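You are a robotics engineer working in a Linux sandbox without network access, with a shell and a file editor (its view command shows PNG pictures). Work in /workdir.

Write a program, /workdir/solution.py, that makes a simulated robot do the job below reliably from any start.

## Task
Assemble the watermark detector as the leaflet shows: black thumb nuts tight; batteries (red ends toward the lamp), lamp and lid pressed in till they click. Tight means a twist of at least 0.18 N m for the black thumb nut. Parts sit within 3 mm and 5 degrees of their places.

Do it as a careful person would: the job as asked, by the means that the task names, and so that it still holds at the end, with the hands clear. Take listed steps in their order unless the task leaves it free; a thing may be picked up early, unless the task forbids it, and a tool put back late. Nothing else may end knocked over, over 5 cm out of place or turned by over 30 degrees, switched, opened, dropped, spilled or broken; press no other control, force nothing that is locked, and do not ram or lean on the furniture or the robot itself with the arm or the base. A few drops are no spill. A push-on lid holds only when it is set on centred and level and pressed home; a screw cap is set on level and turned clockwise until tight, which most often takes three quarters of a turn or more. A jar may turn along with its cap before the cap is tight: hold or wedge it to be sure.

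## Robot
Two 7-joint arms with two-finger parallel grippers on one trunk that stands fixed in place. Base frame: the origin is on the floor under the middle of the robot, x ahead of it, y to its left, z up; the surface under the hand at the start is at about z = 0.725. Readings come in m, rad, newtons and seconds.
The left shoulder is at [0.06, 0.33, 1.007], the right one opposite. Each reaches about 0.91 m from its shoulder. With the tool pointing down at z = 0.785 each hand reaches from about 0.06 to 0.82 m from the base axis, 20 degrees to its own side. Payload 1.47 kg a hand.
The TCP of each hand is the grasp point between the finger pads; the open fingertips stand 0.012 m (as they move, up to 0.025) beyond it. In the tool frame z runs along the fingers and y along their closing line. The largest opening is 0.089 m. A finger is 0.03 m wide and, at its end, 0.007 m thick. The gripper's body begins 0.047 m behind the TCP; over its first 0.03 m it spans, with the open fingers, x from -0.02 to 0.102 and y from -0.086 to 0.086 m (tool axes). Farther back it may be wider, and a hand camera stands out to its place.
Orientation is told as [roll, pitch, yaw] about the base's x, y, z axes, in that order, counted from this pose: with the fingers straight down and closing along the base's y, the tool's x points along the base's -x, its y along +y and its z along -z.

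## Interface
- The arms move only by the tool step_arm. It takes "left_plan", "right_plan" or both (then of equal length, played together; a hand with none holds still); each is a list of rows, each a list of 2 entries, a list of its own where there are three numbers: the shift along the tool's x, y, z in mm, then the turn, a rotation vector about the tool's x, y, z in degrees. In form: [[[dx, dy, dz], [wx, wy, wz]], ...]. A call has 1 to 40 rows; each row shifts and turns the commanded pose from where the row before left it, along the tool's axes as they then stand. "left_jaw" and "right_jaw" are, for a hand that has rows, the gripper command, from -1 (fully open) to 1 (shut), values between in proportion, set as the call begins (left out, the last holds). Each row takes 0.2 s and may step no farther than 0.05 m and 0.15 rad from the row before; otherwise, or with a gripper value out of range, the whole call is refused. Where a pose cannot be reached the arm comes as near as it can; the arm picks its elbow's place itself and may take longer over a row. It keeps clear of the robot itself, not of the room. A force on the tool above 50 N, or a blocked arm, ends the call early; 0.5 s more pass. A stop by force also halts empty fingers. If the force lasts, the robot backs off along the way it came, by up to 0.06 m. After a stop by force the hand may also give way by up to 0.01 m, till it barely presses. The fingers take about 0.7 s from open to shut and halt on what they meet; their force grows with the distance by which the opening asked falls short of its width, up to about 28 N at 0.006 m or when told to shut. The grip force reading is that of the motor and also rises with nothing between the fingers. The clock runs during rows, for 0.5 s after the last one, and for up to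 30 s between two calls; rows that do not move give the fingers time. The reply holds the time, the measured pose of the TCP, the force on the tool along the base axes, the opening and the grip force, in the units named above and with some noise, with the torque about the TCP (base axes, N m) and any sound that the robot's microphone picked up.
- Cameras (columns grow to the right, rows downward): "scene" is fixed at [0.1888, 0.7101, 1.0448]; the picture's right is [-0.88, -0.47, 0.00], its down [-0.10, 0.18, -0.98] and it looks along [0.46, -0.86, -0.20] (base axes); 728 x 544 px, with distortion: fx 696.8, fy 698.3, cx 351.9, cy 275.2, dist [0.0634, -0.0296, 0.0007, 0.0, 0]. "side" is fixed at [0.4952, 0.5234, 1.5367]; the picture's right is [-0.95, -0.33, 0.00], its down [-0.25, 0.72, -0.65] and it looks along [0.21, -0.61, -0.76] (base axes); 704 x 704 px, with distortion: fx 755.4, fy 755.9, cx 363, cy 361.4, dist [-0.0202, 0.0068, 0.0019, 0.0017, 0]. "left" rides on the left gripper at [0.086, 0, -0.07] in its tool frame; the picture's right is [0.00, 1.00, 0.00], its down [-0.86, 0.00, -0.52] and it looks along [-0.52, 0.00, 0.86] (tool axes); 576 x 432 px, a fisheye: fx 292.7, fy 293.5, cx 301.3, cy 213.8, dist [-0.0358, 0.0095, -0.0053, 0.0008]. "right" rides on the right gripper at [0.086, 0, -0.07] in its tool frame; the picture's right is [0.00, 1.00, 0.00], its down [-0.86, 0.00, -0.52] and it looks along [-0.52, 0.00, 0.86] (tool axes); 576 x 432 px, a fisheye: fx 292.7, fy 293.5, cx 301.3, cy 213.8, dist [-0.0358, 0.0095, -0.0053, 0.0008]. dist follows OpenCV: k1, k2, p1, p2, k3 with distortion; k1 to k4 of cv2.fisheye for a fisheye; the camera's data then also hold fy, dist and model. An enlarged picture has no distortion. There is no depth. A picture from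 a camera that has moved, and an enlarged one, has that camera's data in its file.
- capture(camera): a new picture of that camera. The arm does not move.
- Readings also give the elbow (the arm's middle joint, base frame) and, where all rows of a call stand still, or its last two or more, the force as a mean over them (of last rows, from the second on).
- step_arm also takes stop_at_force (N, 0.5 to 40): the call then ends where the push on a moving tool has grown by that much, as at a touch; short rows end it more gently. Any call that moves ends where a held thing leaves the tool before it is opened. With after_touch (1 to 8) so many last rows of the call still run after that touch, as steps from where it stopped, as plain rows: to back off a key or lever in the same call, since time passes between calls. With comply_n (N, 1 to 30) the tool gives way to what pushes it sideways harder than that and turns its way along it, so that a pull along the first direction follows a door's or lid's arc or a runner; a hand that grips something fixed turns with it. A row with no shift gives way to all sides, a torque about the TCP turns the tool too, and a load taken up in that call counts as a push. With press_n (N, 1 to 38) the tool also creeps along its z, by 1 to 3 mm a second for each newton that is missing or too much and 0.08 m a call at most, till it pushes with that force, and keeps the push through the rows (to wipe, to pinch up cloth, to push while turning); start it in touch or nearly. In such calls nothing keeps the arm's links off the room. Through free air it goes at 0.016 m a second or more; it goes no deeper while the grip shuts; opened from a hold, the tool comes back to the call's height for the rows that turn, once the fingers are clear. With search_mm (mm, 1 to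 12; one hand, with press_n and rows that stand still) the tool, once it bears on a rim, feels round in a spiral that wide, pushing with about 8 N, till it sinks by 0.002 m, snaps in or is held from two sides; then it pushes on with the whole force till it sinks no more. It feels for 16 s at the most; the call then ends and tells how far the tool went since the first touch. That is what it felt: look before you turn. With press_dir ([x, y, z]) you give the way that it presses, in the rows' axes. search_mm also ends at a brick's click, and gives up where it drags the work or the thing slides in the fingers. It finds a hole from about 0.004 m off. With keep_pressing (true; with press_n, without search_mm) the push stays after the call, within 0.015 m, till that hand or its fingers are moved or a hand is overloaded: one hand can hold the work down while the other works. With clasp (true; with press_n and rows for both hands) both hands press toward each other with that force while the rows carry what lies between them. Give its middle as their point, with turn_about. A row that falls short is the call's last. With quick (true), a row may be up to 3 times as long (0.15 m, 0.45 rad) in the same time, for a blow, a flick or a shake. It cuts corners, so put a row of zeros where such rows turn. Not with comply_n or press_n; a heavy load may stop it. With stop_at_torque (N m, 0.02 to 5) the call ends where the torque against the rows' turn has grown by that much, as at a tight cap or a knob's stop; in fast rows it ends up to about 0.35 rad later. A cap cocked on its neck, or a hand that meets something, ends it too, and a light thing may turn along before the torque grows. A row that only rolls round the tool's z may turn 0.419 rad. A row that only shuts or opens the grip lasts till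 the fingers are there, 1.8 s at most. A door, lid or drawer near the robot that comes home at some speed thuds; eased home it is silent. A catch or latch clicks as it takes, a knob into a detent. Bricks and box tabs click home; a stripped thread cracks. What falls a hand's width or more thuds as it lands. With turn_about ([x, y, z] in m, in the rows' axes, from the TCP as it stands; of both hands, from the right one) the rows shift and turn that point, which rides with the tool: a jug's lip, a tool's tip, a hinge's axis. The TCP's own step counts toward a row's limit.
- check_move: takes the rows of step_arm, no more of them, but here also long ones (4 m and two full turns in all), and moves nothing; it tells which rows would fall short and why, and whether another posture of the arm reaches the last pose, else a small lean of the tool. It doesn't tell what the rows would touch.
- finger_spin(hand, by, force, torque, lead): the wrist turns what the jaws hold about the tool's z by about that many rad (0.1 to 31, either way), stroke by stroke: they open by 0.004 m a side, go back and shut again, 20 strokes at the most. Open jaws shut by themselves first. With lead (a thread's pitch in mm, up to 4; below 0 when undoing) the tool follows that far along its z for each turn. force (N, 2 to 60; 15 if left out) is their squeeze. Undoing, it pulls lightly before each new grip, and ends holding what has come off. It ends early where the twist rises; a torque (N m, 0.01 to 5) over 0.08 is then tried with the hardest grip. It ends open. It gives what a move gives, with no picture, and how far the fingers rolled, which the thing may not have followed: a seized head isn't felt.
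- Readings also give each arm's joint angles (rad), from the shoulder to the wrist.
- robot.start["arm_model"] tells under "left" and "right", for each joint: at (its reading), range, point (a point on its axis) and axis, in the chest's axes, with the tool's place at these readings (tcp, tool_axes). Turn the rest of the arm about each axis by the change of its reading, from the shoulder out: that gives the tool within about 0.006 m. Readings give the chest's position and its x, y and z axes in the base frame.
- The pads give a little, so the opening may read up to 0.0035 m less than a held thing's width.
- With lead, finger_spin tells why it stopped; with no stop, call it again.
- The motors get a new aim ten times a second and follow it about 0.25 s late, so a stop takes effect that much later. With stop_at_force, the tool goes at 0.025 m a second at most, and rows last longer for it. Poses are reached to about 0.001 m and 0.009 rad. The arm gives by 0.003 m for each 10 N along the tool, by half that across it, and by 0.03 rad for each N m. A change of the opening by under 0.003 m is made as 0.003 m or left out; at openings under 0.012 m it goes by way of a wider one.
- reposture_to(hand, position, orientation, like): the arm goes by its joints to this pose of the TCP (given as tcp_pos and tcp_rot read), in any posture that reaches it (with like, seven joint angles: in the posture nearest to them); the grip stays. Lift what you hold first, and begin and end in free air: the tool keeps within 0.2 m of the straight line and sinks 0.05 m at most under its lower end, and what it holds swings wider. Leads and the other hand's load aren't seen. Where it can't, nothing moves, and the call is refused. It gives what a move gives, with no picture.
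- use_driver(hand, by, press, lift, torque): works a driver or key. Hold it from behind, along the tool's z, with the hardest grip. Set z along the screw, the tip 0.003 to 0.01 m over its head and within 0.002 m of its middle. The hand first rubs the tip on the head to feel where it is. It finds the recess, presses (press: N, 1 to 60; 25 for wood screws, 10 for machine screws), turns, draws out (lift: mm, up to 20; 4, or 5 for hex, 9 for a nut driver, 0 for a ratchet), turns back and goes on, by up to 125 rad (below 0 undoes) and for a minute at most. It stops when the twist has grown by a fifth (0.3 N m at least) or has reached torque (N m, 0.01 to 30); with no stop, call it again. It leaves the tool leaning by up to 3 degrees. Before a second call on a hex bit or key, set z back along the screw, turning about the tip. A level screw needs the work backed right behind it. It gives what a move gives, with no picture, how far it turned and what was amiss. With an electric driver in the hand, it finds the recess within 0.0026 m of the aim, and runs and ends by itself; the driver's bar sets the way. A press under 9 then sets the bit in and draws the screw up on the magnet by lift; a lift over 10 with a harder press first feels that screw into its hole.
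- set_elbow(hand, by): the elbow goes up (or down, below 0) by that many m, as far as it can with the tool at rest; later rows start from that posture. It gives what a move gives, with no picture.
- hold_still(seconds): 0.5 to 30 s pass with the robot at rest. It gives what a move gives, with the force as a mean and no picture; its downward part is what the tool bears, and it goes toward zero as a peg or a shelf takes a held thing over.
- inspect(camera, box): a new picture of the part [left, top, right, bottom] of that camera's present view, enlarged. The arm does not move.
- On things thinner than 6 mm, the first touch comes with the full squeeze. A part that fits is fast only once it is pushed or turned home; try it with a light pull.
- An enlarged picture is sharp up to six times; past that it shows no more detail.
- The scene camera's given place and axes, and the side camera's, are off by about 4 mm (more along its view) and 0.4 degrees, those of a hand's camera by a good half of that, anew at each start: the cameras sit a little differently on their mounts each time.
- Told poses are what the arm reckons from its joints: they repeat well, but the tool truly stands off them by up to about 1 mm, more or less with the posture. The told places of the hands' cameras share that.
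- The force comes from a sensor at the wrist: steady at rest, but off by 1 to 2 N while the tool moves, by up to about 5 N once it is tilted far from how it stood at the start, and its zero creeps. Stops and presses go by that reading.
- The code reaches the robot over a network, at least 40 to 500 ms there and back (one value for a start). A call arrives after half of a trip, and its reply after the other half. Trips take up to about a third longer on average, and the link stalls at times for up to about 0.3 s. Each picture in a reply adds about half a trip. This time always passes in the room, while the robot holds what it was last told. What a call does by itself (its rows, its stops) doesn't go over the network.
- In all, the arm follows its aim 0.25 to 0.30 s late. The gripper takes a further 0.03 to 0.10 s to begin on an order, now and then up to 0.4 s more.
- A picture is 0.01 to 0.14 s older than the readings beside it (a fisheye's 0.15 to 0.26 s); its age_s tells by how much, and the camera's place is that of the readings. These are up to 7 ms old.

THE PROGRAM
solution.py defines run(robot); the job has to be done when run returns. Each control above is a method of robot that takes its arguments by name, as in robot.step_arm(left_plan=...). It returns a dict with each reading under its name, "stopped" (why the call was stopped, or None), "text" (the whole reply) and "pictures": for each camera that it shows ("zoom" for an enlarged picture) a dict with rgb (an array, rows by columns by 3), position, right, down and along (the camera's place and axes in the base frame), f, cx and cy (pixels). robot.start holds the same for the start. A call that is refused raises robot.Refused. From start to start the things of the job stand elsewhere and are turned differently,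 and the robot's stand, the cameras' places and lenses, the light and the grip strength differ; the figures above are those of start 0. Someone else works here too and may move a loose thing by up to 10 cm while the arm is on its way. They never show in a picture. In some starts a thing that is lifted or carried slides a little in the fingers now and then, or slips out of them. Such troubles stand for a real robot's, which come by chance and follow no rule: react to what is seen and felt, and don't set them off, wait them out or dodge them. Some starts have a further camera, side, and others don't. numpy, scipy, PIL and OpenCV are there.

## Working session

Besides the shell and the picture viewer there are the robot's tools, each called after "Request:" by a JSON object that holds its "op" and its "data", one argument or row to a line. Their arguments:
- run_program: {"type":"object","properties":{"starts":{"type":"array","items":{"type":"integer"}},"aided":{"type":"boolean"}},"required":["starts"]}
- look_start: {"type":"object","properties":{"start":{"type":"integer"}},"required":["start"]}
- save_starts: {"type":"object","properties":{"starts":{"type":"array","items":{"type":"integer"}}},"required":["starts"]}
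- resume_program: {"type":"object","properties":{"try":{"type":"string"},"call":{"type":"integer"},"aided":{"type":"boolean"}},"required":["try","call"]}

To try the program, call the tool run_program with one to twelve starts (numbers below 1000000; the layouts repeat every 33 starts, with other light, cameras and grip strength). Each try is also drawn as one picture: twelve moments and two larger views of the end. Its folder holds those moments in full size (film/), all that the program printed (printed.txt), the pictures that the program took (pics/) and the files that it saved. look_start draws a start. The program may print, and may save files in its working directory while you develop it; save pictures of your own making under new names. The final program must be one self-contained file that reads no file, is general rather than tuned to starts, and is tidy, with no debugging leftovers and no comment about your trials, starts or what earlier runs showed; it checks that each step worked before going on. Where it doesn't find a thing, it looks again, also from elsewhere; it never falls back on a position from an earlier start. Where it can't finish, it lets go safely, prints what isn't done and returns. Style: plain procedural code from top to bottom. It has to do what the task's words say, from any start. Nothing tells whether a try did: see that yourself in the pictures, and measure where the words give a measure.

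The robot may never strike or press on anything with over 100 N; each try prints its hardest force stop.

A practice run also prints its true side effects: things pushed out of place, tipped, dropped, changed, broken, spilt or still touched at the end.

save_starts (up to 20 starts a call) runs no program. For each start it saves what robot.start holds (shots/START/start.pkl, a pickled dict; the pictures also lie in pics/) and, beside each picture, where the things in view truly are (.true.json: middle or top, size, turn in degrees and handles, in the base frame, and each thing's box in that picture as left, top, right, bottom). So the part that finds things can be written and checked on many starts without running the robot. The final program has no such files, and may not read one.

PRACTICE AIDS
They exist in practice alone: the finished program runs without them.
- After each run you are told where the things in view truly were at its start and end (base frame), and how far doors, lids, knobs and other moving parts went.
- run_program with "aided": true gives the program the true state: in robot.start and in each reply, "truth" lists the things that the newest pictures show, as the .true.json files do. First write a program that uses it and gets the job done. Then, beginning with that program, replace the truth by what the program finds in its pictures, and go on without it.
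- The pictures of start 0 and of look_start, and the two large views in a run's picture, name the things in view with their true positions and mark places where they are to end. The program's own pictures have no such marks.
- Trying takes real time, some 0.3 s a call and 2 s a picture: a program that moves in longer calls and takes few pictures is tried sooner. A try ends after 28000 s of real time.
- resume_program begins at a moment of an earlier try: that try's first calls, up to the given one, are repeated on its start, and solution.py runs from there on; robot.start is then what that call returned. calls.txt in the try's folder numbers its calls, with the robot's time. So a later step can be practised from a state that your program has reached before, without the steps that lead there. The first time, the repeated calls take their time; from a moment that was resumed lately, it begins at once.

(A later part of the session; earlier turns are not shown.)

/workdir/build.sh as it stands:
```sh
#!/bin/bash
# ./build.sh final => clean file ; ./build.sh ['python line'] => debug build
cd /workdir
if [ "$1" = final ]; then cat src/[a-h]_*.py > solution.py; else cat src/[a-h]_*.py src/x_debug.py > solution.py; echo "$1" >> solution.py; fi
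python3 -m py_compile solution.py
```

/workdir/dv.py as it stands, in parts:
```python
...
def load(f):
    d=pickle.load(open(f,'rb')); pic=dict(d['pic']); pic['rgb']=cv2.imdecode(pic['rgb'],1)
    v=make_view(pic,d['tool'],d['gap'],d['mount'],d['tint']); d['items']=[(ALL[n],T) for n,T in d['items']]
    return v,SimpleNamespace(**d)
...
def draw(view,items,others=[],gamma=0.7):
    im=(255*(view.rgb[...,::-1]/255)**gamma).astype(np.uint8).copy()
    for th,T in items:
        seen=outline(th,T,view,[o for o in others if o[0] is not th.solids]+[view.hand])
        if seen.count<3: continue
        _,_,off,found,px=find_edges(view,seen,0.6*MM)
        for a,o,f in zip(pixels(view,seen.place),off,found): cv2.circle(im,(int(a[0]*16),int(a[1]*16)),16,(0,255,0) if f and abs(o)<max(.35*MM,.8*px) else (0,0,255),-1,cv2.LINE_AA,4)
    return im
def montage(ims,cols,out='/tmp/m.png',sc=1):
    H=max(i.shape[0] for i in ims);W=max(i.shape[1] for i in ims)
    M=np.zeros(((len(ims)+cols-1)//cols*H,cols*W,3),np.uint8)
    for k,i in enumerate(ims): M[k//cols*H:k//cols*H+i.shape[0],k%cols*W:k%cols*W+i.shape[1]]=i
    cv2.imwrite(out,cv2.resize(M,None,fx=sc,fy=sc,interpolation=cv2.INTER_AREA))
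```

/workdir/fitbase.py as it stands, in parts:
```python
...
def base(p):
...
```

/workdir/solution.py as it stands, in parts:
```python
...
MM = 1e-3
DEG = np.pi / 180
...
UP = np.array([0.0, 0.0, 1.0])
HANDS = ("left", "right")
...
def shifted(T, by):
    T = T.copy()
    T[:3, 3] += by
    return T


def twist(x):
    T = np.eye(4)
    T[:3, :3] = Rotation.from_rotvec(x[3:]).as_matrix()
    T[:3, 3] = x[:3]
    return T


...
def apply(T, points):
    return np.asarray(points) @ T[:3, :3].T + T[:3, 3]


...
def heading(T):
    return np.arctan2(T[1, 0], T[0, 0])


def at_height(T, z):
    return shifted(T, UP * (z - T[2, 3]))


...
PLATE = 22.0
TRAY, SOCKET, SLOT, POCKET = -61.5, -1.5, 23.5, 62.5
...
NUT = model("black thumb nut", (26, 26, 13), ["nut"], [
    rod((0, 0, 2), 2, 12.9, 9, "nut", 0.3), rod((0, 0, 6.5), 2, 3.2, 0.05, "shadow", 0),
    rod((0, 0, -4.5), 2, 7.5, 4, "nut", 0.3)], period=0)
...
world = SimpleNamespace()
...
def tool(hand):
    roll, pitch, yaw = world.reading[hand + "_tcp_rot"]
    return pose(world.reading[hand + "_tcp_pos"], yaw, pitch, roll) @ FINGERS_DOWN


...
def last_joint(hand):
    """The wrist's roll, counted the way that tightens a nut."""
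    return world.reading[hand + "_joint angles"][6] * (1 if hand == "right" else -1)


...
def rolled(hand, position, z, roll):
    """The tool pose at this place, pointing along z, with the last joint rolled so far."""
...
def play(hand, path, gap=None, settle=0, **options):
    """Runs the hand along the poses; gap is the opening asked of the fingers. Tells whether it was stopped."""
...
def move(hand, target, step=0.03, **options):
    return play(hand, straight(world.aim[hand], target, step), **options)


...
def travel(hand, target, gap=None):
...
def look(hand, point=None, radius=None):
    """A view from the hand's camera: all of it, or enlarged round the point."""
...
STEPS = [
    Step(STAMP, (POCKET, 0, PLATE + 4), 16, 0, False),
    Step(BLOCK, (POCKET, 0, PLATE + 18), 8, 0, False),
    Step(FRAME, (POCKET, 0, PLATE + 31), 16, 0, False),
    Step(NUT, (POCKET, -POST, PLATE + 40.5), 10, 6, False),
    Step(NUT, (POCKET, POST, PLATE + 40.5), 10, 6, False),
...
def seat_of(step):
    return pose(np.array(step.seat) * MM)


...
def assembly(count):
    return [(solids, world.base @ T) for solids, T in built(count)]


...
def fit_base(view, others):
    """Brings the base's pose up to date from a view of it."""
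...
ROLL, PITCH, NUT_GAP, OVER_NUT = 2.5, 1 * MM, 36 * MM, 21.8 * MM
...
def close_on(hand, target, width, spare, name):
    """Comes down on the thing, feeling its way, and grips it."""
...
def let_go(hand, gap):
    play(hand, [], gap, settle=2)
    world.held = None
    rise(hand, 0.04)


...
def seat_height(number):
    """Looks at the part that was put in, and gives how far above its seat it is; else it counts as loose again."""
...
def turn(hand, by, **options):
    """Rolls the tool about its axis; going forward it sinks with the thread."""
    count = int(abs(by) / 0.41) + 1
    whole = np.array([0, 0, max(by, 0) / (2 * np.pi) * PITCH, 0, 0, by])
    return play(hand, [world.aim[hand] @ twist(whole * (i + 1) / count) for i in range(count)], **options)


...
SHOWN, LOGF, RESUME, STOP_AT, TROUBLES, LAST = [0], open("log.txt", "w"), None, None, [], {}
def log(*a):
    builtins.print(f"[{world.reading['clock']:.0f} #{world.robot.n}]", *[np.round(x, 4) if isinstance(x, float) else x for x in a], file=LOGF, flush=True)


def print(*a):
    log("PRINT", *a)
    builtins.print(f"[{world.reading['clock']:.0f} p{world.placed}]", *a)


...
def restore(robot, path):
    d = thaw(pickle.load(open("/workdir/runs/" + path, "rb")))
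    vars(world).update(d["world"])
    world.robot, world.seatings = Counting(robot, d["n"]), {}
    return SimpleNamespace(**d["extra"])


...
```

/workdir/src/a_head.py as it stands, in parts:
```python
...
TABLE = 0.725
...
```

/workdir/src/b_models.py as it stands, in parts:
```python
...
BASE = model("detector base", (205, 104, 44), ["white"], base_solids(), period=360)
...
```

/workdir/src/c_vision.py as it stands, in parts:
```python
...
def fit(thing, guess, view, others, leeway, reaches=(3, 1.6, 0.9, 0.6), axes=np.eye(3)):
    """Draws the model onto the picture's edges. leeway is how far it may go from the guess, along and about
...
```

```bash
cd /workdir && ls runs | tail -20; du -sh runs pics; df -h . | tail -1; nproc; sed -n '/STEP 4/,$p' runs/022_start5/log.txt | cut -c1-260 | head -90
```

```text
018_start24
019_start24
020_start33
020_start34
020_start35
020_start36
020_start37
020_start38
020_start39
020_start40
020_start41
020_start42
020_start43
020_start44
021_start0
021_start24
022_start0
022_start24
022_start3
022_start5
1.1G	runs
4.0K	pics
/dev/vda        252G  2.7G   79G   4% /
2
[310 #188] STEP 4 black thumb nut
[310 #188] CHECKPOINT 4 call 188
[310 #188]   way ('right', np.float64(0.02), 'w', 26, 'grip', array([  0.  ,   0.  ,  21.35, 127.29, 127.29,   0.  ]), 'part', array([ 679.6 , -180.81,  731.5 ]), 'goal', None)
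[310 #188]   calibrated  right ['right'] [-1.77 -1.33 -2.67 -0.21 -0.05 -0.01]
[314 #190]   sight  v043_sight black thumb nut [0.49 0.69 0.45] at [ 677.66 -182.97  734.23] 0 base None
[320 #194]   closed tcp [ 677.8 -185.3  753. ] F [-0.3, -0.3, 0.2] T [0.04, -0.04, 0.0] gap 0.026 j7 -1.14
[327 #197]   measure  v044_measure black thumb nut [0.37 0.37 0.37 0.06 0.37 0.05] at [520.04 -50.71 829.11] 70 base 0.86 held [ 0.14  0.09  0.08 -0.02 -0.24 -0.  ] base [474.14   4.7  725.26 -80.27]
[329 #199]   measure  v045_measure black thumb nut [0.43 0.41 0.43 0.06 0.42 0.07] at [521.36 -51.59 808.53] 70 base 0.86 held [ 0.39 -0.32  0.02 -0.04 -0.57  0.  ] base [474.17   4.44 725.52 -80.26]
[331 #201]   measure  v046_measure black thumb nut [0.38 0.37 0.37 0.07 0.37 0.05] at [521.27 -50.65 801.4 ] 70 base 0.85 held [ 1.1  -0.17 -0.05 -0.03 -0.93  0.  ] base [473.86   4.62 725.36 -80.29]
[336 #204]     play right 5 {'stop_at_force': 5} tcp [521.8 -51.3 814.8] F [-0.3, -0.5, 0.8] T [0.02, -0.03, 0.0] gap 0.0256 j7 -1.97 ['stopped in row 6 (right hand): the force on the tool changed by as much as was asked; the commanded pose now l']
[336 #204]   lowered True (0.009000000000000001,) tcp [521.8 -51.3 814.8] F [-0.3, -0.5, 0.8] T [0.02, -0.03, 0.0] gap 0.0256 j7 -1.97 [ 0.2  -0.15  5.65  0.17  0.27 -0.  ]
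[341 #208]   seat_height 6.6514 v047_seat black thumb nut [0.69 0.71 0.7  0.72] at [520.52 -50.72 794.25] -81 base 0.86
[341 #208]   calibrated  right ['right'] [-1.77 -1.33 -2.67 -0.21 -0.05 -0.01]
[350 #214]   closed tcp [520.7 -50.8 816. ] F [-0.6, -0.6, 0.3] T [0.0, -0.02, 0.0] gap 0.0264 j7 -2.19
[354 #216]     play right 12 {'stop_at_torque': 0.3} tcp [520.6 -51.  815.3] F [-0.8, -0.7, 2.7] T [-0.01, 0.01, 0.02] gap 0.0264 j7 2.14 []
[356 #217]     play right 1 {'stop_at_torque': 0.3} tcp [520.5 -51.  815.2] F [-0.9, -0.8, 3.2] T [0.05, 0.0, 0.02] gap 0.0264 j7 2.47 []
[366 #223]     play right 12 {'stop_at_torque': 0.3} tcp [520.7 -50.7 813.8] F [-1.4, -0.4, 3.0] T [0.03, -0.07, 0.03] gap 0.0256 j7 2.15 []
[368 #224]     play right 1 {'stop_at_torque': 0.3} tcp [520.6 -50.9 813.5] F [-1.4, 0.3, 2.8] T [-0.12, -0.15, 0.02] gap 0.0256 j7 2.48 []
[378 #230]     play right 12 {'stop_at_torque': 0.3} tcp [520.4 -51.1 812.8] F [-1.8, -0.6, 4.2] T [-0.04, 0.03, 0.01] gap 0.0264 j7 2.14 []
[380 #231]     play right 1 {'stop_at_torque': 0.3} tcp [520.4 -51.1 812.8] F [-2.0, -0.8, 4.3] T [-0.02, 0.01, 0.03] gap 0.0264 j7 2.48 []
[391 #237]     play right 12 {'stop_at_torque': 0.3} tcp [520.9 -50.9 811.3] F [-0.8, -0.2, 3.0] T [0.03, 0.01, 0.02] gap 0.0256 j7 2.14 []
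[392 #238]     play right 1 {'stop_at_torque': 0.3} tcp [520.8 -50.8 811.2] F [-1.1, -0.2, 3.3] T [0.01, -0.03, 0.04] gap 0.0256 j7 2.48 []
[403 #244]     play right 12 {'stop_at_torque': 0.3} tcp [520.9 -51.2 810.5] F [-1.8, -0.4, 4.7] T [0.01, 0.09, 0.02] gap 0.0264 j7 2.15 []
[405 #245]     play right 1 {'stop_at_torque': 0.3} tcp [520.8 -51.1 810.4] F [-2.4, -0.2, 4.5] T [-0.05, 0.0, 0.01] gap 0.0264 j7 2.48 []
[415 #251]     play right 12 {'stop_at_torque': 0.3} tcp [521.1 -51.3 809.1] F [-2.1, -0.9, 4.4] T [0.01, 0.04, 0.02] gap 0.0256 j7 2.13 []
[417 #252]     play right 1 {'stop_at_torque': 0.3} tcp [521.1 -51.2 809.1] F [-2.1, -0.7, 4.4] T [-0.01, 0.0, 0.03] gap 0.0256 j7 2.48 []
[426 #258]     play right 4 {'stop_at_torque': 0.3} tcp [521.2 -50.6 807.9] F [-0.3, -0.1, 2.8] T [0.0, 0.02, 0.01] gap 0.0264 j7 -0.76 []
[430 #261]   screwed (4, np.float64(0.006651403784260546), 5, False) (31.41592653589793, 0.01)
[432 #263]   seat_height 1.6988 v048_seat black thumb nut [0.49 0.49 0.51 0.51] at [520.76 -50.86 788.73] -81 base 0.93
[432 #263]   calibrated  right ['right'] [-1.77 -1.33 -2.67 -0.21 -0.05 -0.01]
[443 #269]   closed tcp [521.2 -51.1 809.7] F [0.1, -0.1, 0.3] T [0.06, -0.03, 0.0] gap 0.0264 j7 -2.22
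[445 #271]     play right 2 {'stop_at_torque': 0.6} tcp [521.2 -51.1 809.6] F [-1.9, -1.7, 6.5] T [0.06, 0.12, 0.02] gap 0.0264 j7 -1.85 []
[447 #272]     play right 2 {'stop_at_torque': 0.6} tcp [521.3 -51.1 809.5] F [-1.5, -0.8, 3.9] T [-0.02, 0.02, 0.03] gap 0.0264 j7 -1.48 []
[448 #273]     play right 2 {'stop_at_torque': 0.6} tcp [521.2 -51.2 809.4] F [-1.9, -1.2, 4.6] T [0.03, 0.05, 0.01] gap 0.0264 j7 -1.10 []
[450 #274]     play right 2 {'stop_at_torque': 0.6} tcp [521.2 -51.2 809.4] F [-1.7, -0.9, 3.8] T [0.04, 0.07, 0.0] gap 0.0264 j7 -0.72 []
[452 #275]     play right 2 {'stop_at_torque': 0.6} tcp [521.1 -51.2 809.3] F [-1.6, -1.0, 3.9] T [0.03, 0.04, 0.02] gap 0.0264 j7 -0.34 []
[453 #276]     play right 2 {'stop_at_torque': 0.6} tcp [521.1 -51.1 809.2] F [-1.6, -1.3, 4.5] T [0.02, 0.03, 0.03] gap 0.0264 j7 0.04 []
[455 #277]     play right 2 {'stop_at_torque': 0.6} tcp [521.1 -51.  809.2] F [-1.4, -1.0, 4.0] T [0.02, 0.07, 0.03] gap 0.0264 j7 0.41 []
[457 #278]     play right 2 {'stop_at_torque': 0.6} tcp [521.1 -51.  809.1] F [-1.7, -1.5, 4.0] T [0.09, 0.02, 0.03] gap 0.0264 j7 0.80 []
[458 #279]     play right 2 {'stop_at_torque': 0.6} tcp [521.1 -51.  809. ] F [-1.7, -1.3, 4.0] T [0.03, 0.02, 0.03] gap 0.0264 j7 1.18 []
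[460 #280]     play right 2 {'stop_at_torque': 0.6} tcp [521.2 -51.  809. ] F [-1.7, -1.1, 4.2] T [0.03, 0.02, 0.02] gap 0.0264 j7 1.55 []
[462 #281]     play right 2 {'stop_at_torque': 0.6} tcp [521.2 -51.  808.9] F [-2.0, -0.7, 4.5] T [-0.01, 0.01, 0.02] gap 0.0264 j7 1.94 []
[463 #282]     play right 2 {'stop_at_torque': 0.6} tcp [521.3 -51.  808.8] F [-1.9, -0.9, 3.9] T [0.03, 0.04, -0.02] gap 0.0264 j7 2.32 []
[465 #283]     play right 1 {'stop_at_torque': 0.6} tcp [521.3 -51.  808.8] F [-1.8, -0.9, 3.9] T [-0.03, -0.02, 0.01] gap 0.0264 j7 2.48 []
[475 #289]     play right 2 {'stop_at_torque': 0.6} tcp [521.3 -51.9 810.2] F [-2.0, -3.9, 7.0] T [-0.18, 0.11, 0.03] gap 0.0256 j7 -1.74 []
[476 #290]     play right 2 {'stop_at_torque': 0.6} tcp [521.2 -52.  810.1] F [-3.4, -4.0, 7.1] T [0.01, 0.1, 0.02] gap 0.0256 j7 -1.36 []
[478 #291]     play right 2 {'stop_at_torque': 0.6} tcp [521.1 -52.1 810. ] F [-3.3, -4.1, 7.3] T [-0.05, 0.07, 0.04] gap 0.0256 j7 -0.99 []
[480 #292]     play right 2 {'stop_at_torque': 0.6} tcp [520.9 -52.1 809.9] F [-4.1, -4.3, 7.3] T [0.0, 0.11, 0.01] gap 0.0256 j7 -0.61 []
[482 #293]     play right 2 {'stop_at_torque': 0.6} tcp [520.8 -51.9 809.8] F [-3.8, -3.9, 7.5] T [-0.07, 0.15, 0.04] gap 0.0256 j7 -0.23 []
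[483 #294]     play right 2 {'stop_at_torque': 0.6} tcp [521.1 -51.6 809.5] F [-2.8, -2.7, 7.0] T [-0.25, 0.06, 0.12] gap 0.0256 j7 0.14 []
[485 #295]     play right 1 {'stop_at_torque': 0.6} tcp [521.9 -51.3 808.6] F [0.8, -0.9, 3.1] T [-0.08, -0.04, 0.1] gap 0.0264 j7 0.52 []
[486 #296]     play right 2 {'stop_at_torque': 0.6} tcp [522.1 -51.9 808. ] F [0.7, -1.6, 3.5] T [-0.08, 0.05, 0.19] gap 0.026 j7 0.90 []
[488 #297]     play right 1 {'stop_at_torque': 0.6} tcp [521.7 -51.9 807.1] F [0.9, -2.4, 1.5] T [0.02, -0.04, 0.08] gap 0.026 j7 1.16 []
[490 #298]     play right 2 {'stop_at_torque': 0.6} tcp [520.5 -50.5 806.1] F [-2.3, 0.3, 0.0] T [-0.01, 0.03, 0.12] gap 0.0264 j7 1.54 []
[491 #299]     play right 1 {'stop_at_torque': 0.6} tcp [521.5 -52.3 806. ] F [1.5, -2.4, 0.1] T [0.01, 0.01, -0.03] gap 0.026 j7 1.92 []
[493 #300]     play right 2 {'stop_at_torque': 0.6} tcp [521.5 -51.7 806. ] F [0.2, -1.9, 0.2] T [-0.04, -0.03, 0.02] gap 0.026 j7 2.29 []
[494 #301]     play right 1 {'stop_at_torque': 0.6} tcp [521.3 -51.2 805.9] F [1.0, -2.4, 0.1] T [-0.01, 0.1, -0.01] gap 0.026 j7 2.49 []
[505 #307]     play right 2 {'stop_at_torque': 0.6} tcp [521.2 -49.4 808.6] F [-1.0, 0.6, 5.5] T [0.06, -0.01, 0.19] gap 0.0264 j7 -1.77 []
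[506 #308]     play right 1 {'stop_at_torque': 0.6} tcp [521.3 -48.6 808.1] F [0.7, 2.4, 2.6] T [0.06, 0.0, 0.15] gap 0.0256 j7 -1.50 []
[508 #309]     play right 1 {'stop_at_torque': 0.6} tcp [521.6 -49.9 807.6] F [2.6, 1.9, 1.7] T [0.06, -0.03, 0.19] gap 0.0264 j7 -1.18 []
[509 #310]     play right 1 {'stop_at_torque': 0.6} tcp [521.5 -52.  806.4] F [2.0, -1.7, 0.6] T [0.05, -0.14, 0.26] gap 0.0256 j7 -0.92 []
[511 #311]     play right 1 {'stop_at_torque': 0.6} tcp [521.7 -51.1 806.1] F [0.7, -0.7, 0.2] T [0.0, 0.05, 0.17] gap 0.0264 j7 -0.76 []
[512 #312]     play right 1 {'stop_at_torque': 0.6} tcp [521.3 -51.8 806. ] F [2.2, -1.5, 0.1] T [0.0, 0.05, 0.09] gap 0.0256 j7 -0.47 []
[514 #313]     play right 2 {'stop_at_torque': 0.6} tcp [522.1 -52.6 805.8] F [1.8, -3.5, 0.9] T [0.07, 0.02, 0.03] gap 0.0256 j7 -0.09 []
[516 #314]     play right 2 {'stop_at_torque': 0.6} tcp [522.  -53.1 805.7] F [1.7, -4.3, 1.0] T [0.07, 0.06, 0.04] gap 0.0256 j7 0.29 []
[517 #315]     play right 2 {'stop_at_torque': 0.6} tcp [521.3 -52.3 805.6] F [1.4, -2.7, 0.4] T [0.06, -0.03, -0.01] gap 0.026 j7 0.67 []
[519 #316]     play right 2 {'stop_at_torque': 0.6} tcp [521.2 -51.9 805.6] F [-0.5, -3.3, 0.6] T [-0.06, -0.05, 0.07] gap 0.026 j7 1.05 []
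[520 #317]     play right 2 {'stop_at_torque': 0.6} tcp [520.9 -51.6 805.5] F [-0.7, -3.1, 0.3] T [-0.02, -0.06, 0.04] gap 0.026 j7 1.43 []
[522 #318]     play right 2 {'stop_at_torque': 0.6} tcp [520.3 -50.5 805.5] F [-2.2, -0.8, -0.1] T [0.06, -0.02, 0.24] gap 0.026 j7 1.80 []
[524 #319]     play right 1 {'stop_at_torque': 0.6} tcp [520.9 -51.5 805.5] F [0.5, -0.7, 0.4] T [0.03, -0.28, -0.04] gap 0.026 j7 2.00 []
[526 #320]     play right 2 {'stop_at_torque': 0.6} tcp [520.5 -51.2 805.5] F [-1.5, -2.9, 1.1] T [0.0, 0.22, 0.11] gap 0.026 j7 2.37 []
[528 #321]     play right 1 {'stop_at_torque': 0.6} tcp [520.6 -50.8 805.3] F [-1.1, 0.5, 0.5] T [0.03, -0.05, 0.11] gap 0.0264 j7 2.49 []
[538 #327]     play right 2 {'stop_at_torque': 0.6} tcp [522.  -49.9 808.1] F [0.6, 1.7, 4.0] T [0.1, 0.0, 0.06] gap 0.0264 j7 -1.74 []
[540 #328]     play right 2 {'stop_at_torque': 0.6} tcp [521.3 -51.1 807.4] F [-0.6, -0.9, 4.3] T [0.02, 0.04, 0.19] gap 0.0264 j7 -1.37 []
[542 #329]     play right 1 {'stop_at_torque': 0.6} tcp [522.  -51.5 806.6] F [3.4, 0.3, 1.3] T [0.13, 0.02, -0.02] gap 0.0256 j7 -1.11 []
[544 #330]     play right 2 {'stop_at_torque': 0.6} tcp [520.4 -51.4 805.6] F [-2.0, -1.3, 0.3] T [-0.01, 0.01, 0.06] gap 0.0264 j7 -0.73 []
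[546 #331]     play right 2 {'stop_at_torque': 0.6} tcp [521.4 -51.  805.6] F [0.3, -0.1, 0.3] T [-0.07, -0.06, -0.02] gap 0.026 j7 -0.35 []
[548 #332]     play right 2 {'stop_at_torque': 0.6} tcp [521.8 -52.2 805.7] F [1.2, -3.0, 0.0] T [0.19, 0.04, 0.13] gap 0.0256 j7 0.03 []
[549 #333]     play right 1 {'stop_at_torque': 0.6} tcp [521.6 -52.1 805.3] F [0.9, -3.2, 0.4] T [0.03, 0.02, 0.06] gap 0.026 j7 0.39 []
[552 #334]     play right 2 {'stop_at_torque': 0.6} tcp [520.6 -50.5 805.2] F [-2.2, -0.1, 0.6] T [-0.01, 0.11, 0.18] gap 0.026 j7 0.76 []
[553 #335]     play right 1 {'stop_at_torque': 0.6} tcp [522.4 -53.2 805.7] F [0.1, -3.7, 0.5] T [0.01, 0.02, 0.04] gap 0.0256 j7 1.04 []
[555 #336]     play right 2 {'stop_at_torque': 0.6} tcp [521.7 -52.5 805.2] F [-0.6, -4.2, 0.2] T [0.02, 0.02, 0.11] gap 0.0252 j7 1.42 []
[557 #337]     play right 2 {'stop_at_torque': 0.6} tcp [522.7 -52.2 807.2] F [1.9, -3.1, 0.3] T [-0.03, 0.02, -0.01] gap 0.0 j7 1.81 []
[558 #338]     play right 2 {'stop_at_torque': 0.6} tcp [521.4 -51.9 806.6] F [-0.5, -3.2, 0.2] T [-0.04, 0.02, 0.02] gap 0.0 j7 2.17 ['stopped in row 3 (right hand): the held thing left the tool; the commanded pose is now the measured one']
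[562 #341]   screwed (4, 0.001, 4, True) (np.float64(19.750000000000004), 0.02)
[562 #341] PRINT Trying again: the nut does not get tight
[565 #343] STEP 4 black thumb nut
[566 #345]   base lost 0.04 v049_lost
[566 #345]   seat_height FAILED v050_seat
[566 #345] PRINT Trying again: the base is not where it was
```

```bash
cd /workdir && cat > expA.py <<'EOF'

def grab(number, height, hand="right"):
    point = (world.base @ seat_of(STEPS[number]))[:3, 3] + UP * (height + OVER_NUT)
    target = rolled(hand, point, -UP, -ROLL)
    travel(hand, shifted(target, UP * 0.04), 0.06)
    close_on(hand, target, 2 * NUT.half[0], 10 * MM, NUT.name)
    return point

def base_now(hand="right"):
    fit_base(look(hand, apply(world.base, np.array([POCKET - 20, 0, PLATE]) * MM), 0.085), assembly(world.placed)[1:])
    return np.r_[world.base[:3, 3] * 1000, heading(world.base) / DEG, LAST["base"]]

def fine(hand, by, row, **o):
    count = int(round(by / row))
    whole = np.array([0, 0, by / (2 * np.pi) * PITCH, 0, 0, by])
    return play(hand, [world.aim[hand] @ twist(whole * (i + 1) / count) for i in range(count)], **o)

def run(robot):
    restore(robot, "022_start5/cp_4.pk")
    world.robot.n = 263
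    world.reading = robot.start
    world.aim = {h: tool(h) for h in HANDS}
    world.placed = 5
    world.loose = [p for p in world.loose if p.thing is not NUT]
    hand = "right"
    try:
        for number, h in ((4, 1.2), (3, 1.2), (4, 0), (3, 0), (4, 0), (3, 0)):
            point = grab(number, h * MM)
            log("NUT", number, base_now())
            done = False
            for stroke in range(3):
                move(hand, shifted(world.aim[hand], -UP * 3 * MM), settle=1)
                while last_joint(hand) < ROLL - 0.8 and not done:
                    done = fine(hand, 0.8, 0.1, stop_at_torque=0.24)
                    if done or world.reading[hand + "_torque"][2] > 0.08:
                        log("   base", base_now())
                move(hand, at_height(world.aim[hand], point[2]))
                if done:
                    break
                play(hand, [], NUT_GAP, settle=1)
                turn(hand, -ROLL - last_joint(hand))
                play(hand, [], 0.0, settle=1)
            let_go(hand, NUT_GAP)
        log(seat_height(3), seat_height(4))
    except Exception:
        print(traceback.format_exc()[-900:])
EOF
./build.sh && cat expA.py >> solution.py
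```

```text
(no output)
```

Request:
{"op": "resume_program", "data": {
  "try": "022_start5",
  "call": 263
}}

```text
start 5: the program ran to its end; ended at 593 s after 109 calls; force stops 0; side effects: none; picture: runs/023_start5/film.png
truly, at the start (base frame, m): detector base middle [0.475, 0.005, 0.758], turned -81.0 degrees; stamp plate middle [0.415, -0.196, 0.729], turned -87.0 degrees; clear acrylic block middle [0.542, -0.16, 0.735], turned -69.0 degrees; blue clamp frame middle [0.644, -0.098, 0.74], turned -109.0 degrees; green filter slide middle [0.645, 0.147, 0.756], turned -60.0 degrees; black thumb nut middle [0.678, -0.184, 0.731], turned 109.0 degrees; black thumb nut middle [0.57, -0.27, 0.731], turned 8.0 degrees; orange lamp plug middle [0.397, 0.185, 0.741], turned -95.0 degrees; battery middle [0.543, 0.323, 0.736], turned -86.0 degrees; battery middle [0.595, 0.327, 0.736], turned -86.0 degrees; grey battery lid middle [0.627, 0.022, 0.734], turned -21.0 degrees; battery rest middle [0.568, 0.325, 0.729], turned -86.0 degrees; filter holder middle [0.645, 0.147, 0.735], turned 30.0 degrees; orange index tab middle [0.42, -0.405, 0.738], turned -99.0 degrees; purple index tab middle [0.495, -0.405, 0.738], turned -81.0 degrees; blue index tab middle [0.57, -0.405, 0.738], turned -98.0 degrees
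truly, at the end (base frame, m): detector base middle [0.474, 0.004, 0.758], turned -81.0 degrees; stamp plate middle [0.484, -0.057, 0.751], turned -82.0 degrees; clear acrylic block middle [0.484, -0.057, 0.765], turned -82.0 degrees; blue clamp frame middle [0.484, -0.057, 0.778], turned 99.0 degrees; green filter slide middle [0.645, 0.147, 0.756], turned -60.0 degrees; black thumb nut middle [0.52, -0.052, 0.787], turned 103.0 degrees; black thumb nut middle [0.447, -0.063, 0.787], turned -74.0 degrees; orange lamp plug middle [0.397, 0.185, 0.741], turned -95.0 degrees; battery middle [0.543, 0.323, 0.736], turned -86.0 degrees; battery middle [0.595, 0.327, 0.736], turned -86.0 degrees; grey battery lid middle [0.627, 0.022, 0.734], turned -21.0 degrees; frame rest middle [0.644, -0.098, 0.731], turned -109.0 degrees; filter holder middle [0.645, 0.147, 0.735], turned 30.0 degrees; leaflet middle [0.825, 0.037, 0.858], turned -91.0 degrees; battery rest middle [0.568, 0.325, 0.729], turned -86.0 degrees; purple index tab middle [0.495, -0.405, 0.738], turned -81.0 degrees
```

```bash
cd /workdir && cut -c1-220 runs/023_start5/log.txt
```

```text
[441 #267]   closed tcp [521.2 -51.3 811.2] F [-0.2, -1.4, 0.5] T [0.02, -0.01, -0.01] gap 0.0264 j7 -2.23
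[441 #268] NUT 4 [474.24   4.53 725.08 -80.69   0.82]
[445 #270]     play right 8 {'stop_at_torque': 0.24} tcp [521.3 -51.2 811.1] F [-2.3, -3.0, 6.4] T [0.02, 0.06, 0.03] gap 0.0264 j7 -1.51 []
[447 #271]     play right 8 {'stop_at_torque': 0.24} tcp [521.3 -51.1 811. ] F [-2.6, -2.7, 6.1] T [-0.01, 0.04, 0.02] gap 0.0264 j7 -0.77 []
[450 #272]     play right 8 {'stop_at_torque': 0.24} tcp [521.5 -51.1 810.8] F [-1.7, -2.0, 4.3] T [0.0, 0.01, 0.02] gap 0.0264 j7 -0.03 []
[452 #273]     play right 8 {'stop_at_torque': 0.24} tcp [521.7 -51.  810.7] F [-1.2, -2.2, 4.4] T [0.05, 0.1, 0.02] gap 0.0264 j7 0.71 []
[454 #274]     play right 8 {'stop_at_torque': 0.24} tcp [521.7 -51.1 810.4] F [-2.6, -3.1, 5.4] T [-0.01, 0.05, 0.03] gap 0.0264 j7 1.46 []
[456 #275]     play right 8 {'stop_at_torque': 0.24} tcp [521.5 -51.1 810.3] F [-2.8, -4.0, 5.5] T [0.0, -0.02, 0.03] gap 0.0264 j7 2.20 []
[466 #281]     play right 8 {'stop_at_torque': 0.24} tcp [521.5 -50.3 811.2] F [-1.7, -3.1, 5.9] T [-0.01, 0.13, 0.02] gap 0.0264 j7 -1.41 []
[468 #282]     play right 8 {'stop_at_torque': 0.24} tcp [522.1 -50.5 811.2] F [-1.9, -2.8, 5.7] T [-0.01, 0.13, 0.03] gap 0.0264 j7 -0.68 []
[470 #283]     play right 8 {'stop_at_torque': 0.24} tcp [522.3 -50.7 811.1] F [-0.1, -3.4, 5.4] T [0.05, 0.09, 0.14] gap 0.0264 j7 0.06 []
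[470 #284]    base [473.88   5.18 724.21 -81.04   0.68]
[473 #285]     play right 8 {'stop_at_torque': 0.24} tcp [522.7 -50.6 810.1] F [-0.2, -0.9, 1.0] T [-0.06, -0.01, -0.1] gap 0.0256 j7 0.63 ['stopped in row 7 (right hand): the torque grew by the amount asked; the command
[473 #286]    base [473.84   5.09 724.87 -81.     0.71]
[489 #294]   closed tcp [447.  -62.8 810.6] F [-0.1, 0.0, 0.4] T [-0.02, -0.03, 0.05] gap 0.026 j7 -2.37
[489 #295] NUT 3 [475.49   5.15 724.79 -80.12   0.66]
[493 #297]     play right 8 {'stop_at_torque': 0.24} tcp [447.8 -61.8 810.6] F [-1.2, 0.4, 5.7] T [0.0, 0.14, 0.05] gap 0.0256 j7 -1.61 []
[495 #298]     play right 8 {'stop_at_torque': 0.24} tcp [448.6 -61.5 810.3] F [0.1, -0.5, 5.8] T [-0.03, 0.09, 0.05] gap 0.0256 j7 -0.84 []
[497 #299]     play right 8 {'stop_at_torque': 0.24} tcp [449.4 -61.9 810.3] F [2.6, -0.3, 2.9] T [-0.02, -0.05, 0.05] gap 0.0256 j7 -0.07 []
[500 #300]     play right 8 {'stop_at_torque': 0.24} tcp [449.6 -63.  809.9] F [4.0, -1.0, 2.3] T [-0.14, -0.08, 0.04] gap 0.0256 j7 0.70 []
[502 #301]     play right 8 {'stop_at_torque': 0.24} tcp [449.2 -63.7 809.7] F [0.3, -2.9, 4.9] T [-0.06, -0.09, 0.04] gap 0.0256 j7 1.47 []
[504 #302]     play right 8 {'stop_at_torque': 0.24} tcp [448.  -64.  809.5] F [0.9, -3.1, 5.0] T [0.04, 0.05, 0.1] gap 0.0256 j7 2.24 []
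[504 #303]    base [475.08   5.8  724.47 -80.91   0.79]
[515 #309]     play right 8 {'stop_at_torque': 0.24} tcp [446.9 -62.8 811.2] F [-2.6, -2.1, 7.1] T [-0.01, 0.12, 0.12] gap 0.0256 j7 -1.56 []
[515 #310]    base [474.01   4.85 724.4  -81.35   0.85]
[518 #311]     play right 8 {'stop_at_torque': 0.24} tcp [446.5 -62.7 810.6] F [0.2, -0.7, 0.5] T [0.02, -0.02, -0.03] gap 0.026 j7 -0.84 ['stopped in row 8 (right hand): the torque grew by the amount asked; the commande
[518 #312]    base [473.34   5.   724.87 -81.3    0.91]
[534 #322]   closed tcp [519.9 -51.4 809.2] F [-0.4, -1.6, 0.9] T [0.16, -0.01, -0.02] gap 0.0256 j7 -2.36
[534 #323] NUT 4 [473.65   4.78 725.16 -81.33   0.84]
[538 #325]     play right 8 {'stop_at_torque': 0.24} tcp [519.7 -51.6 807.6] F [0.2, 1.3, 0.2] T [-0.02, 0.06, 0.0] gap 0.0256 j7 -1.87 ['stopped in row 7 (right hand): the torque grew by the amount asked; the commanded 
[538 #326]    base [473.47   4.68 724.86 -81.34   0.86]
[550 #334]   closed tcp [446.3 -62.8 809.6] F [0.6, -0.6, 0.5] T [-0.13, 0.11, 0.08] gap 0.0256 j7 -2.39
[550 #335] NUT 3 [474.92   4.49 724.81 -80.99   0.65]
[553 #337]     play right 8 {'stop_at_torque': 0.24} tcp [446.6 -62.7 809.4] F [0.0, -0.6, 0.3] T [0.0, 0.01, -0.02] gap 0.026 j7 -2.36 ['stopped in row 2 (right hand): the torque grew by the amount asked; the commanded 
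[553 #338]    base [475.02   4.69 724.87 -81.02   0.65]
[566 #347]   closed tcp [521.3 -51.9 809.2] F [0.7, -2.2, 0.2] T [0.03, 0.05, 0.02] gap 0.0256 j7 -2.36
[566 #348] NUT 4 [474.33   4.55 725.09 -81.42   0.84]
[568 #350]     play right 8 {'stop_at_torque': 0.24} tcp [521.5 -51.9 809. ] F [-0.4, -1.4, 0.4] T [0.01, 0.04, -0.07] gap 0.026 j7 -2.33 ['stopped in row 2 (right hand): the torque grew by the amount asked; the commande
[568 #351]    base [474.21   4.42 725.07 -81.3    0.81]
[582 #361]   closed tcp [447.3 -63.3 810.3] F [-0.8, 0.4, 0.9] T [0.01, -0.05, 0.03] gap 0.0256 j7 -2.38
[582 #362] NUT 3 [474.59   4.53 724.74 -80.83   0.67]
[584 #364]     play right 8 {'stop_at_torque': 0.24} tcp [447.9 -63.3 810.2] F [1.4, 0.2, 0.1] T [0.14, 0.03, -0.07] gap 0.0256 j7 -2.37 ['stopped in row 2 (right hand): the torque grew by the amount asked; the commanded
[584 #365]    base [474.87   4.41 724.76 -80.84   0.66]
[590 #370]   seat_height -1.2687 v001_seat black thumb nut [0.78 0.77 0.14 0.06] at [448.15 -63.34 786.14] -81 base 0.73
[593 #372]   seat_height -0.0743 v002_seat black thumb nut [0.74 0.73 0.73 0.21] at [520.18 -52.25 787.6 ] -81 base 0.9
[593 #372] -0.0013 -0.0001
```

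```bash
cd /workdir && cat dv.py t7.py t8.py; grep -h "measure" runs/022_start0/log.txt | cut -c1-230 | head -50
```

```text
import glob,pickle,json,time,sys
exec(''.join(open(f).read() for f in sorted(glob.glob('/workdir/src/[a-g]_*.py'))))
np.set_printoptions(precision=2, suppress=True, linewidth=250)
ALL={t.name:t for t in (BASE,STAMP,BLOCK,FRAME,NUT,FILTER,LAMP,BATTERY,LID)}
def load(f):
    d=pickle.load(open(f,'rb')); pic=dict(d['pic']); pic['rgb']=cv2.imdecode(pic['rgb'],1)
    v=make_view(pic,d['tool'],d['gap'],d['mount'],d['tint']); d['items']=[(ALL[n],T) for n,T in d['items']]
    return v,SimpleNamespace(**d)
def six(T): return untwist(T)*np.repeat([1000,57.3],3)
def draw(view,items,others=[],gamma=0.7):
    im=(255*(view.rgb[...,::-1]/255)**gamma).astype(np.uint8).copy()
    for th,T in items:
        seen=outline(th,T,view,[o for o in others if o[0] is not th.solids]+[view.hand])
        if seen.count<3: continue
        _,_,off,found,px=find_edges(view,seen,0.6*MM)
        for a,o,f in zip(pixels(view,seen.place),off,found): cv2.circle(im,(int(a[0]*16),int(a[1]*16)),16,(0,255,0) if f and abs(o)<max(.35*MM,.8*px) else (0,0,255),-1,cv2.LINE_AA,4)
    return im
def montage(ims,cols,out='/tmp/m.png',sc=1):
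    H=max(i.shape[0] for i in ims);W=max(i.shape[1] for i in ims)
    M=np.zeros(((len(ims)+cols-1)//cols*H,cols*W,3),np.uint8)
    for k,i in enumerate(ims): M[k//cols*H:k//cols*H+i.shape[0],k%cols*W:k%cols*W+i.shape[1]]=i
    cv2.imwrite(out,cv2.resize(M,None,fx=sc,fy=sc,interpolation=cv2.INTER_AREA))
exec(open('/workdir/dv.py').read())
ims=[]
for f in sys.argv[1:]:
    v,d=load(f); world.base=d.base; th,T=d.items[0]
    others=assembly(d.placed)[1:]+[(th.solids,T)]
    out=f[-16:]
    for lz in (1,0.1):
      for reaches in ((3,1.6,0.9,0.6),(5,3,1.6,0.9,0.6,0.6)):
        B,s=fit(BASE,at_height(d.base,TABLE),v,others,(3,3,lz,.03,.03,2),reaches)
        out+=f' | {B[:3,3]*1000} {heading(B)/DEG:.1f} {s:.2f}'
    print(out); ims.append(draw(v,[(BASE,B)],others))
montage(ims,3,sc=0.9)
exec(open('/workdir/dv.py').read())
for f in sys.argv[1:]:
    v,d=load(f); world.base=d.base
    if d.base is None or not d.items: continue
    th,T=d.items[0]
    others=assembly(d.placed)[1:]+[(th.solids,T)]*('measure' in f)
    B,s=fit(BASE,at_height(d.base,TABLE),v,others,(10,10,10,3,3,3),(3,1.6,0.9,0.6,0.6,0.5))
    z=v.tool[:3,2]
    print(f[-16:],six(shifted(B,-UP*TABLE))[:3],six(pose(yaw=-heading(B))@B)[3:],f'{heading(B)/DEG:.1f} {s:.2f}', 'tool',v.tool[:3,3]*1000,round(heading(v.tool)/DEG),'f',round(v.lens['f']))
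[107 #66]   measure  v033_measure stamp plate [0.84 0.85 0.85 0.43 0.85 0.41] at [611.04  49.66 797.36] 106 base 0.86 held [-0.23 -0.11  0.19 -0.25 -0.17  0.16] base [630.21  -9.8  724.74 105.99]
[110 #68]   measure  v034_measure stamp plate [0.85 0.82 0.83 0.45 0.83 0.45] at [611.43  49.52 777.43] 106 base 0.84 held [-0.03 -0.09 -0.02 -0.31 -0.02  0.15] base [630.01  -9.72 725.04 105.77]
[112 #70]   measure  v035_measure stamp plate [0.77 0.79 0.8  0.46 0.8  0.42] at [613.07  50.23 769.97] 106 base 0.79 held [-0.03  0.01  0.04 -0.25 -0.02  0.1 ] base [630.41  -9.72 724.79 105.93]
[141 #88]   measure  v038_measure clear acrylic block [0.89 0.86 0.86 0.23 0.86 0.59] at [613.4   49.56 802.47] 106 base 0.81 held [-0.19 -0.22  0.14  0.04 -0.45 -0.1 ] base [630.16  -9.78 724.44 106.  ]
[143 #90]   measure  v039_measure clear acrylic block [0.89 0.93 0.92 0.38 0.91 0.49] at [612.64  49.5  782.34] 106 base 0.87 held [ 0.07 -0.1   0.27  0.14 -0.6  -0.18] base [630.12  -9.54 724.83 105.85]
[145 #92]   measure  v040_measure clear acrylic block [0.98 0.93 0.53 0.61 0.93 0.48] at [613.05  49.64 776.04] 106 base 0.82 held [-0.1   0.07  0.37  0.22 -0.74 -0.22] base [630.1   -9.76 725.09 105.74]
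[176 #114]   measure  v043_measure blue clamp frame [0.92 0.93 0.4  0.35 0.94 0.41] at [613.68  50.27 824.16] 106 base 0.88 held [-0.13 -0.33 -0.35 -0.04 -0.1  -0.17] base [630.27  -9.56 724.47 105.89]
[179 #116]   measure  v044_measure blue clamp frame [0.88 0.86 0.86 0.35 0.86 0.36] at [613.46  50.11 803.53] 106 base 0.86 held [ 0.09  0.1  -0.55 -0.09 -0.16 -0.16] base [630.36  -9.75 724.73 106.  ]
[181 #118]   measure  v045_measure blue clamp frame [0.88 0.89 0.88 0.35 0.89 0.35] at [613.26  50.1  796.61] 106 base 0.92 held [ 0.07 -0.01 -0.31 -0.15 -0.06 -0.11] base [630.28  -9.73 724.68 106.  ]
[234 #147]   measure  v048_measure black thumb nut [0.39 0.51 0.51 0.09 0.51 0.11] at [647.04  60.14 830.17] 15 base 0.85 held [ 2.21  0.55 -2.31  0.07 -0.51 -0.  ] base [628.47 -10.37 725.27 105.47]
[236 #149]   measure  v049_measure black thumb nut [0.46 0.46 0.46 0.11 0.46 0.1 ] at [647.36  60.19 809.17] 15 base 0.83 held [ 1.96  0.44 -2.41  0.11 -0.76 -0.  ] base [628.7  -10.16 725.6  105.51]
[238 #151]   measure  v050_measure black thumb nut [0.44 0.44 0.44 0.2  0.44 0.16] at [647.77  60.6  801.9 ] 15 base 0.79 held [ 2.03  0.33 -2.42  0.16 -0.68 -0.  ] base [628.62 -10.29 725.6  105.46]
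[372 #227]   measure  v054_measure black thumb nut [0.29 0.44 0.44 0.07 0.44 0.14] at [575.31  41.29 829.07] 136 base 0.65 held [ 1.37  0.24 -1.42  0.06 -0.62 -0.  ] base [631.24  -8.47 725.16 105.95]
[374 #229]   measure  v055_measure black thumb nut [0.45 0.44 0.44 0.04 0.45 0.04] at [578.7   41.47 808.64] 136 base 0.71 held [ 1.58  0.15 -1.45  0.14 -0.6   0.  ] base [631.76  -8.28 723.57 106.14]
[376 #231]   measure  v056_measure black thumb nut [0.44 0.44 0.45 0.05 0.44 0.05] at [578.78  41.46 800.29] 136 base 0.71 held [ 1.27  0.04 -1.43  0.22 -0.36  0.  ] base [632.03  -8.36 723.71 106.13]
[386 #241]   measure  v057_measure black thumb nut [0.47 0.47 0.47 0.06 0.47 0.05] at [578.36  41.98 799.73] 136 base 0.75 held [ 1.75  0.32 -1.42  0.29 -0.27  0.  ] base [631.95  -8.22 723.79 106.14]
[396 #251]   measure  v058_measure black thumb nut [0.44 0.44 0.44 0.07 0.44 0.05] at [579.02  40.83 799.58] 136 base 0.73 held [ 1.7  -0.05 -1.43  0.34 -0.2   0.  ] base [631.92  -8.35 723.75 106.13]
[407 #261]   measure  v059_measure black thumb nut [0.46 0.45 0.45 0.06 0.45 0.14] at [579.99  40.84 799.34] 136 base 0.73 held [ 1.41  0.28 -1.49  0.39 -0.2   0.  ] base [631.94  -8.28 723.6  106.13]
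[417 #271]   measure  v060_measure black thumb nut [0.46 0.46 0.46 0.09 0.47 0.04] at [578.72  40.58 798.54] 136 base 0.76 held [ 1.73  0.01 -1.43  0.39  0.19  0.  ] base [634.54  -9.61 723.64 105.84]
[428 #281]   measure  v061_measure black thumb nut [0.44 0.44 0.45 0.06 0.44 0.08] at [582.32  40.4  799.6 ] 136 base 0.73 held [ 1.51 -0.05 -1.42  0.4   0.4   0.  ] base [635.41  -8.28 723.7  104.61]
[438 #291]   measure  v062_measure black thumb nut [0.49 0.49 0.49 0.06 0.49 0.06] at [583.82  42.03 799.35] 134 base 0.71 held [ 1.32  0.19 -1.42  0.41  0.59  0.  ] base [635.42  -8.24 723.65 104.64]
[448 #301]   measure  v063_measure black thumb nut [0.46 0.46 0.46 0.07 0.46 0.04] at [584.71  42.44 799.4 ] 135 base 0.69 held [ 0.9   0.23 -1.47  0.42  0.68  0.  ] base [635.59  -8.13 723.83 104.62]
[452 #305]   measure  v064_measure black thumb nut [0.48 0.47 0.48 0.06 0.48 0.03] at [583.23  41.99 799.67] 134 base 0.73 held [ 1.03  0.42 -1.43  0.42  1.    0.  ] base [635.69  -7.96 723.71 104.65]
[458 #310]   measure  v065_measure black thumb nut [0.46 0.46 0.46 0.09 0.46 0.07] at [584.6   43.71 799.33] 135 base 0.68 held [ 0.8   0.2  -1.5   0.42  0.86  0.  ] base [635.84  -8.15 723.66 104.6 ]
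[465 #317]   measure  v066_measure black thumb nut [0.47 0.47 0.47 0.06 0.47 0.06] at [584.94  43.11 799.41] 134 base 0.69 held [ 0.98  0.14 -1.48  0.41  0.92  0.  ] base [635.49  -8.55 723.54 104.83]
[476 #327]   measure  v067_measure black thumb nut [0.46 0.46 0.46 0.05 0.46 0.04] at [583.85  41.78 799.53] 135 base 0.72 held [ 1.07 -0.05 -1.51  0.39  0.86  0.  ] base [635.47  -8.74 723.85 104.84]
[486 #337]   measure  v068_measure black thumb nut [0.48 0.48 0.48 0.09 0.48 0.03] at [583.03  43.11 799.5 ] 135 base 0.68 held [ 1.48  0.21 -1.49  0.38  0.95  0.01] base [635.36  -8.48 723.54 104.82]
[496 #347]   measure  v069_measure black thumb nut [0.48 0.48 0.48 0.08 0.49 0.04] at [583.4   42.84 799.37] 135 base 0.7 held [ 1.04  0.08 -1.51  0.37  0.97  0.  ] base [635.61  -8.53 723.66 104.82]
[531 #365]   measure  v071_measure black thumb nut [0.53 0.51 0.51 0.22 0.52 0.19] at [583.97  42.68 826.05] 75 base 0.97 held [ 0.46  0.17 -0.52  0.02 -0.19  0.01] base [634.58  -9.03 724.55 104.88]
[533 #367]   measure  v072_measure black thumb nut [0.51 0.52 0.52 0.08 0.52 0.07] at [582.41  43.28 808.31] 75 base 0.95 held [ 0.4  -0.   -0.57  0.02 -0.43  0.01] base [634.31  -9.1  724.53 104.88]
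[535 #369]   measure  v073_measure black thumb nut [0.53 0.52 0.52 0.21 0.52 0.26] at [582.21  41.81 800.05] 75 base 0.95 held [ 0.14  0.01 -0.61  0.05 -0.66  0.01] base [634.41  -9.02 724.92 104.88]
```

```bash
cd /workdir && cat > t9.py <<'EOF'
exec(open('/workdir/dv.py').read())
ims=[]
for f in sys.argv[1:]:
    v,d=load(f); world.base=d.base; th,T=d.items[0]
    others=assembly(d.placed)[1:]+[(th.solids,T)]
    B,s=fit(BASE,at_height(d.base,TABLE),v,others,(3,3,1,.03,.03,2))
    ims.append(cv2.resize(draw(v,[(BASE,B)],others,1.0),None,fx=1.5,fy=1.5,interpolation=cv2.INTER_CUBIC))
montage(ims,2,sc=1)
EOF
python3 t9.py runs/022_start0/v056_measure.pkl runs/022_start0/v050_measure.pkl
```

```text
(no output)
```

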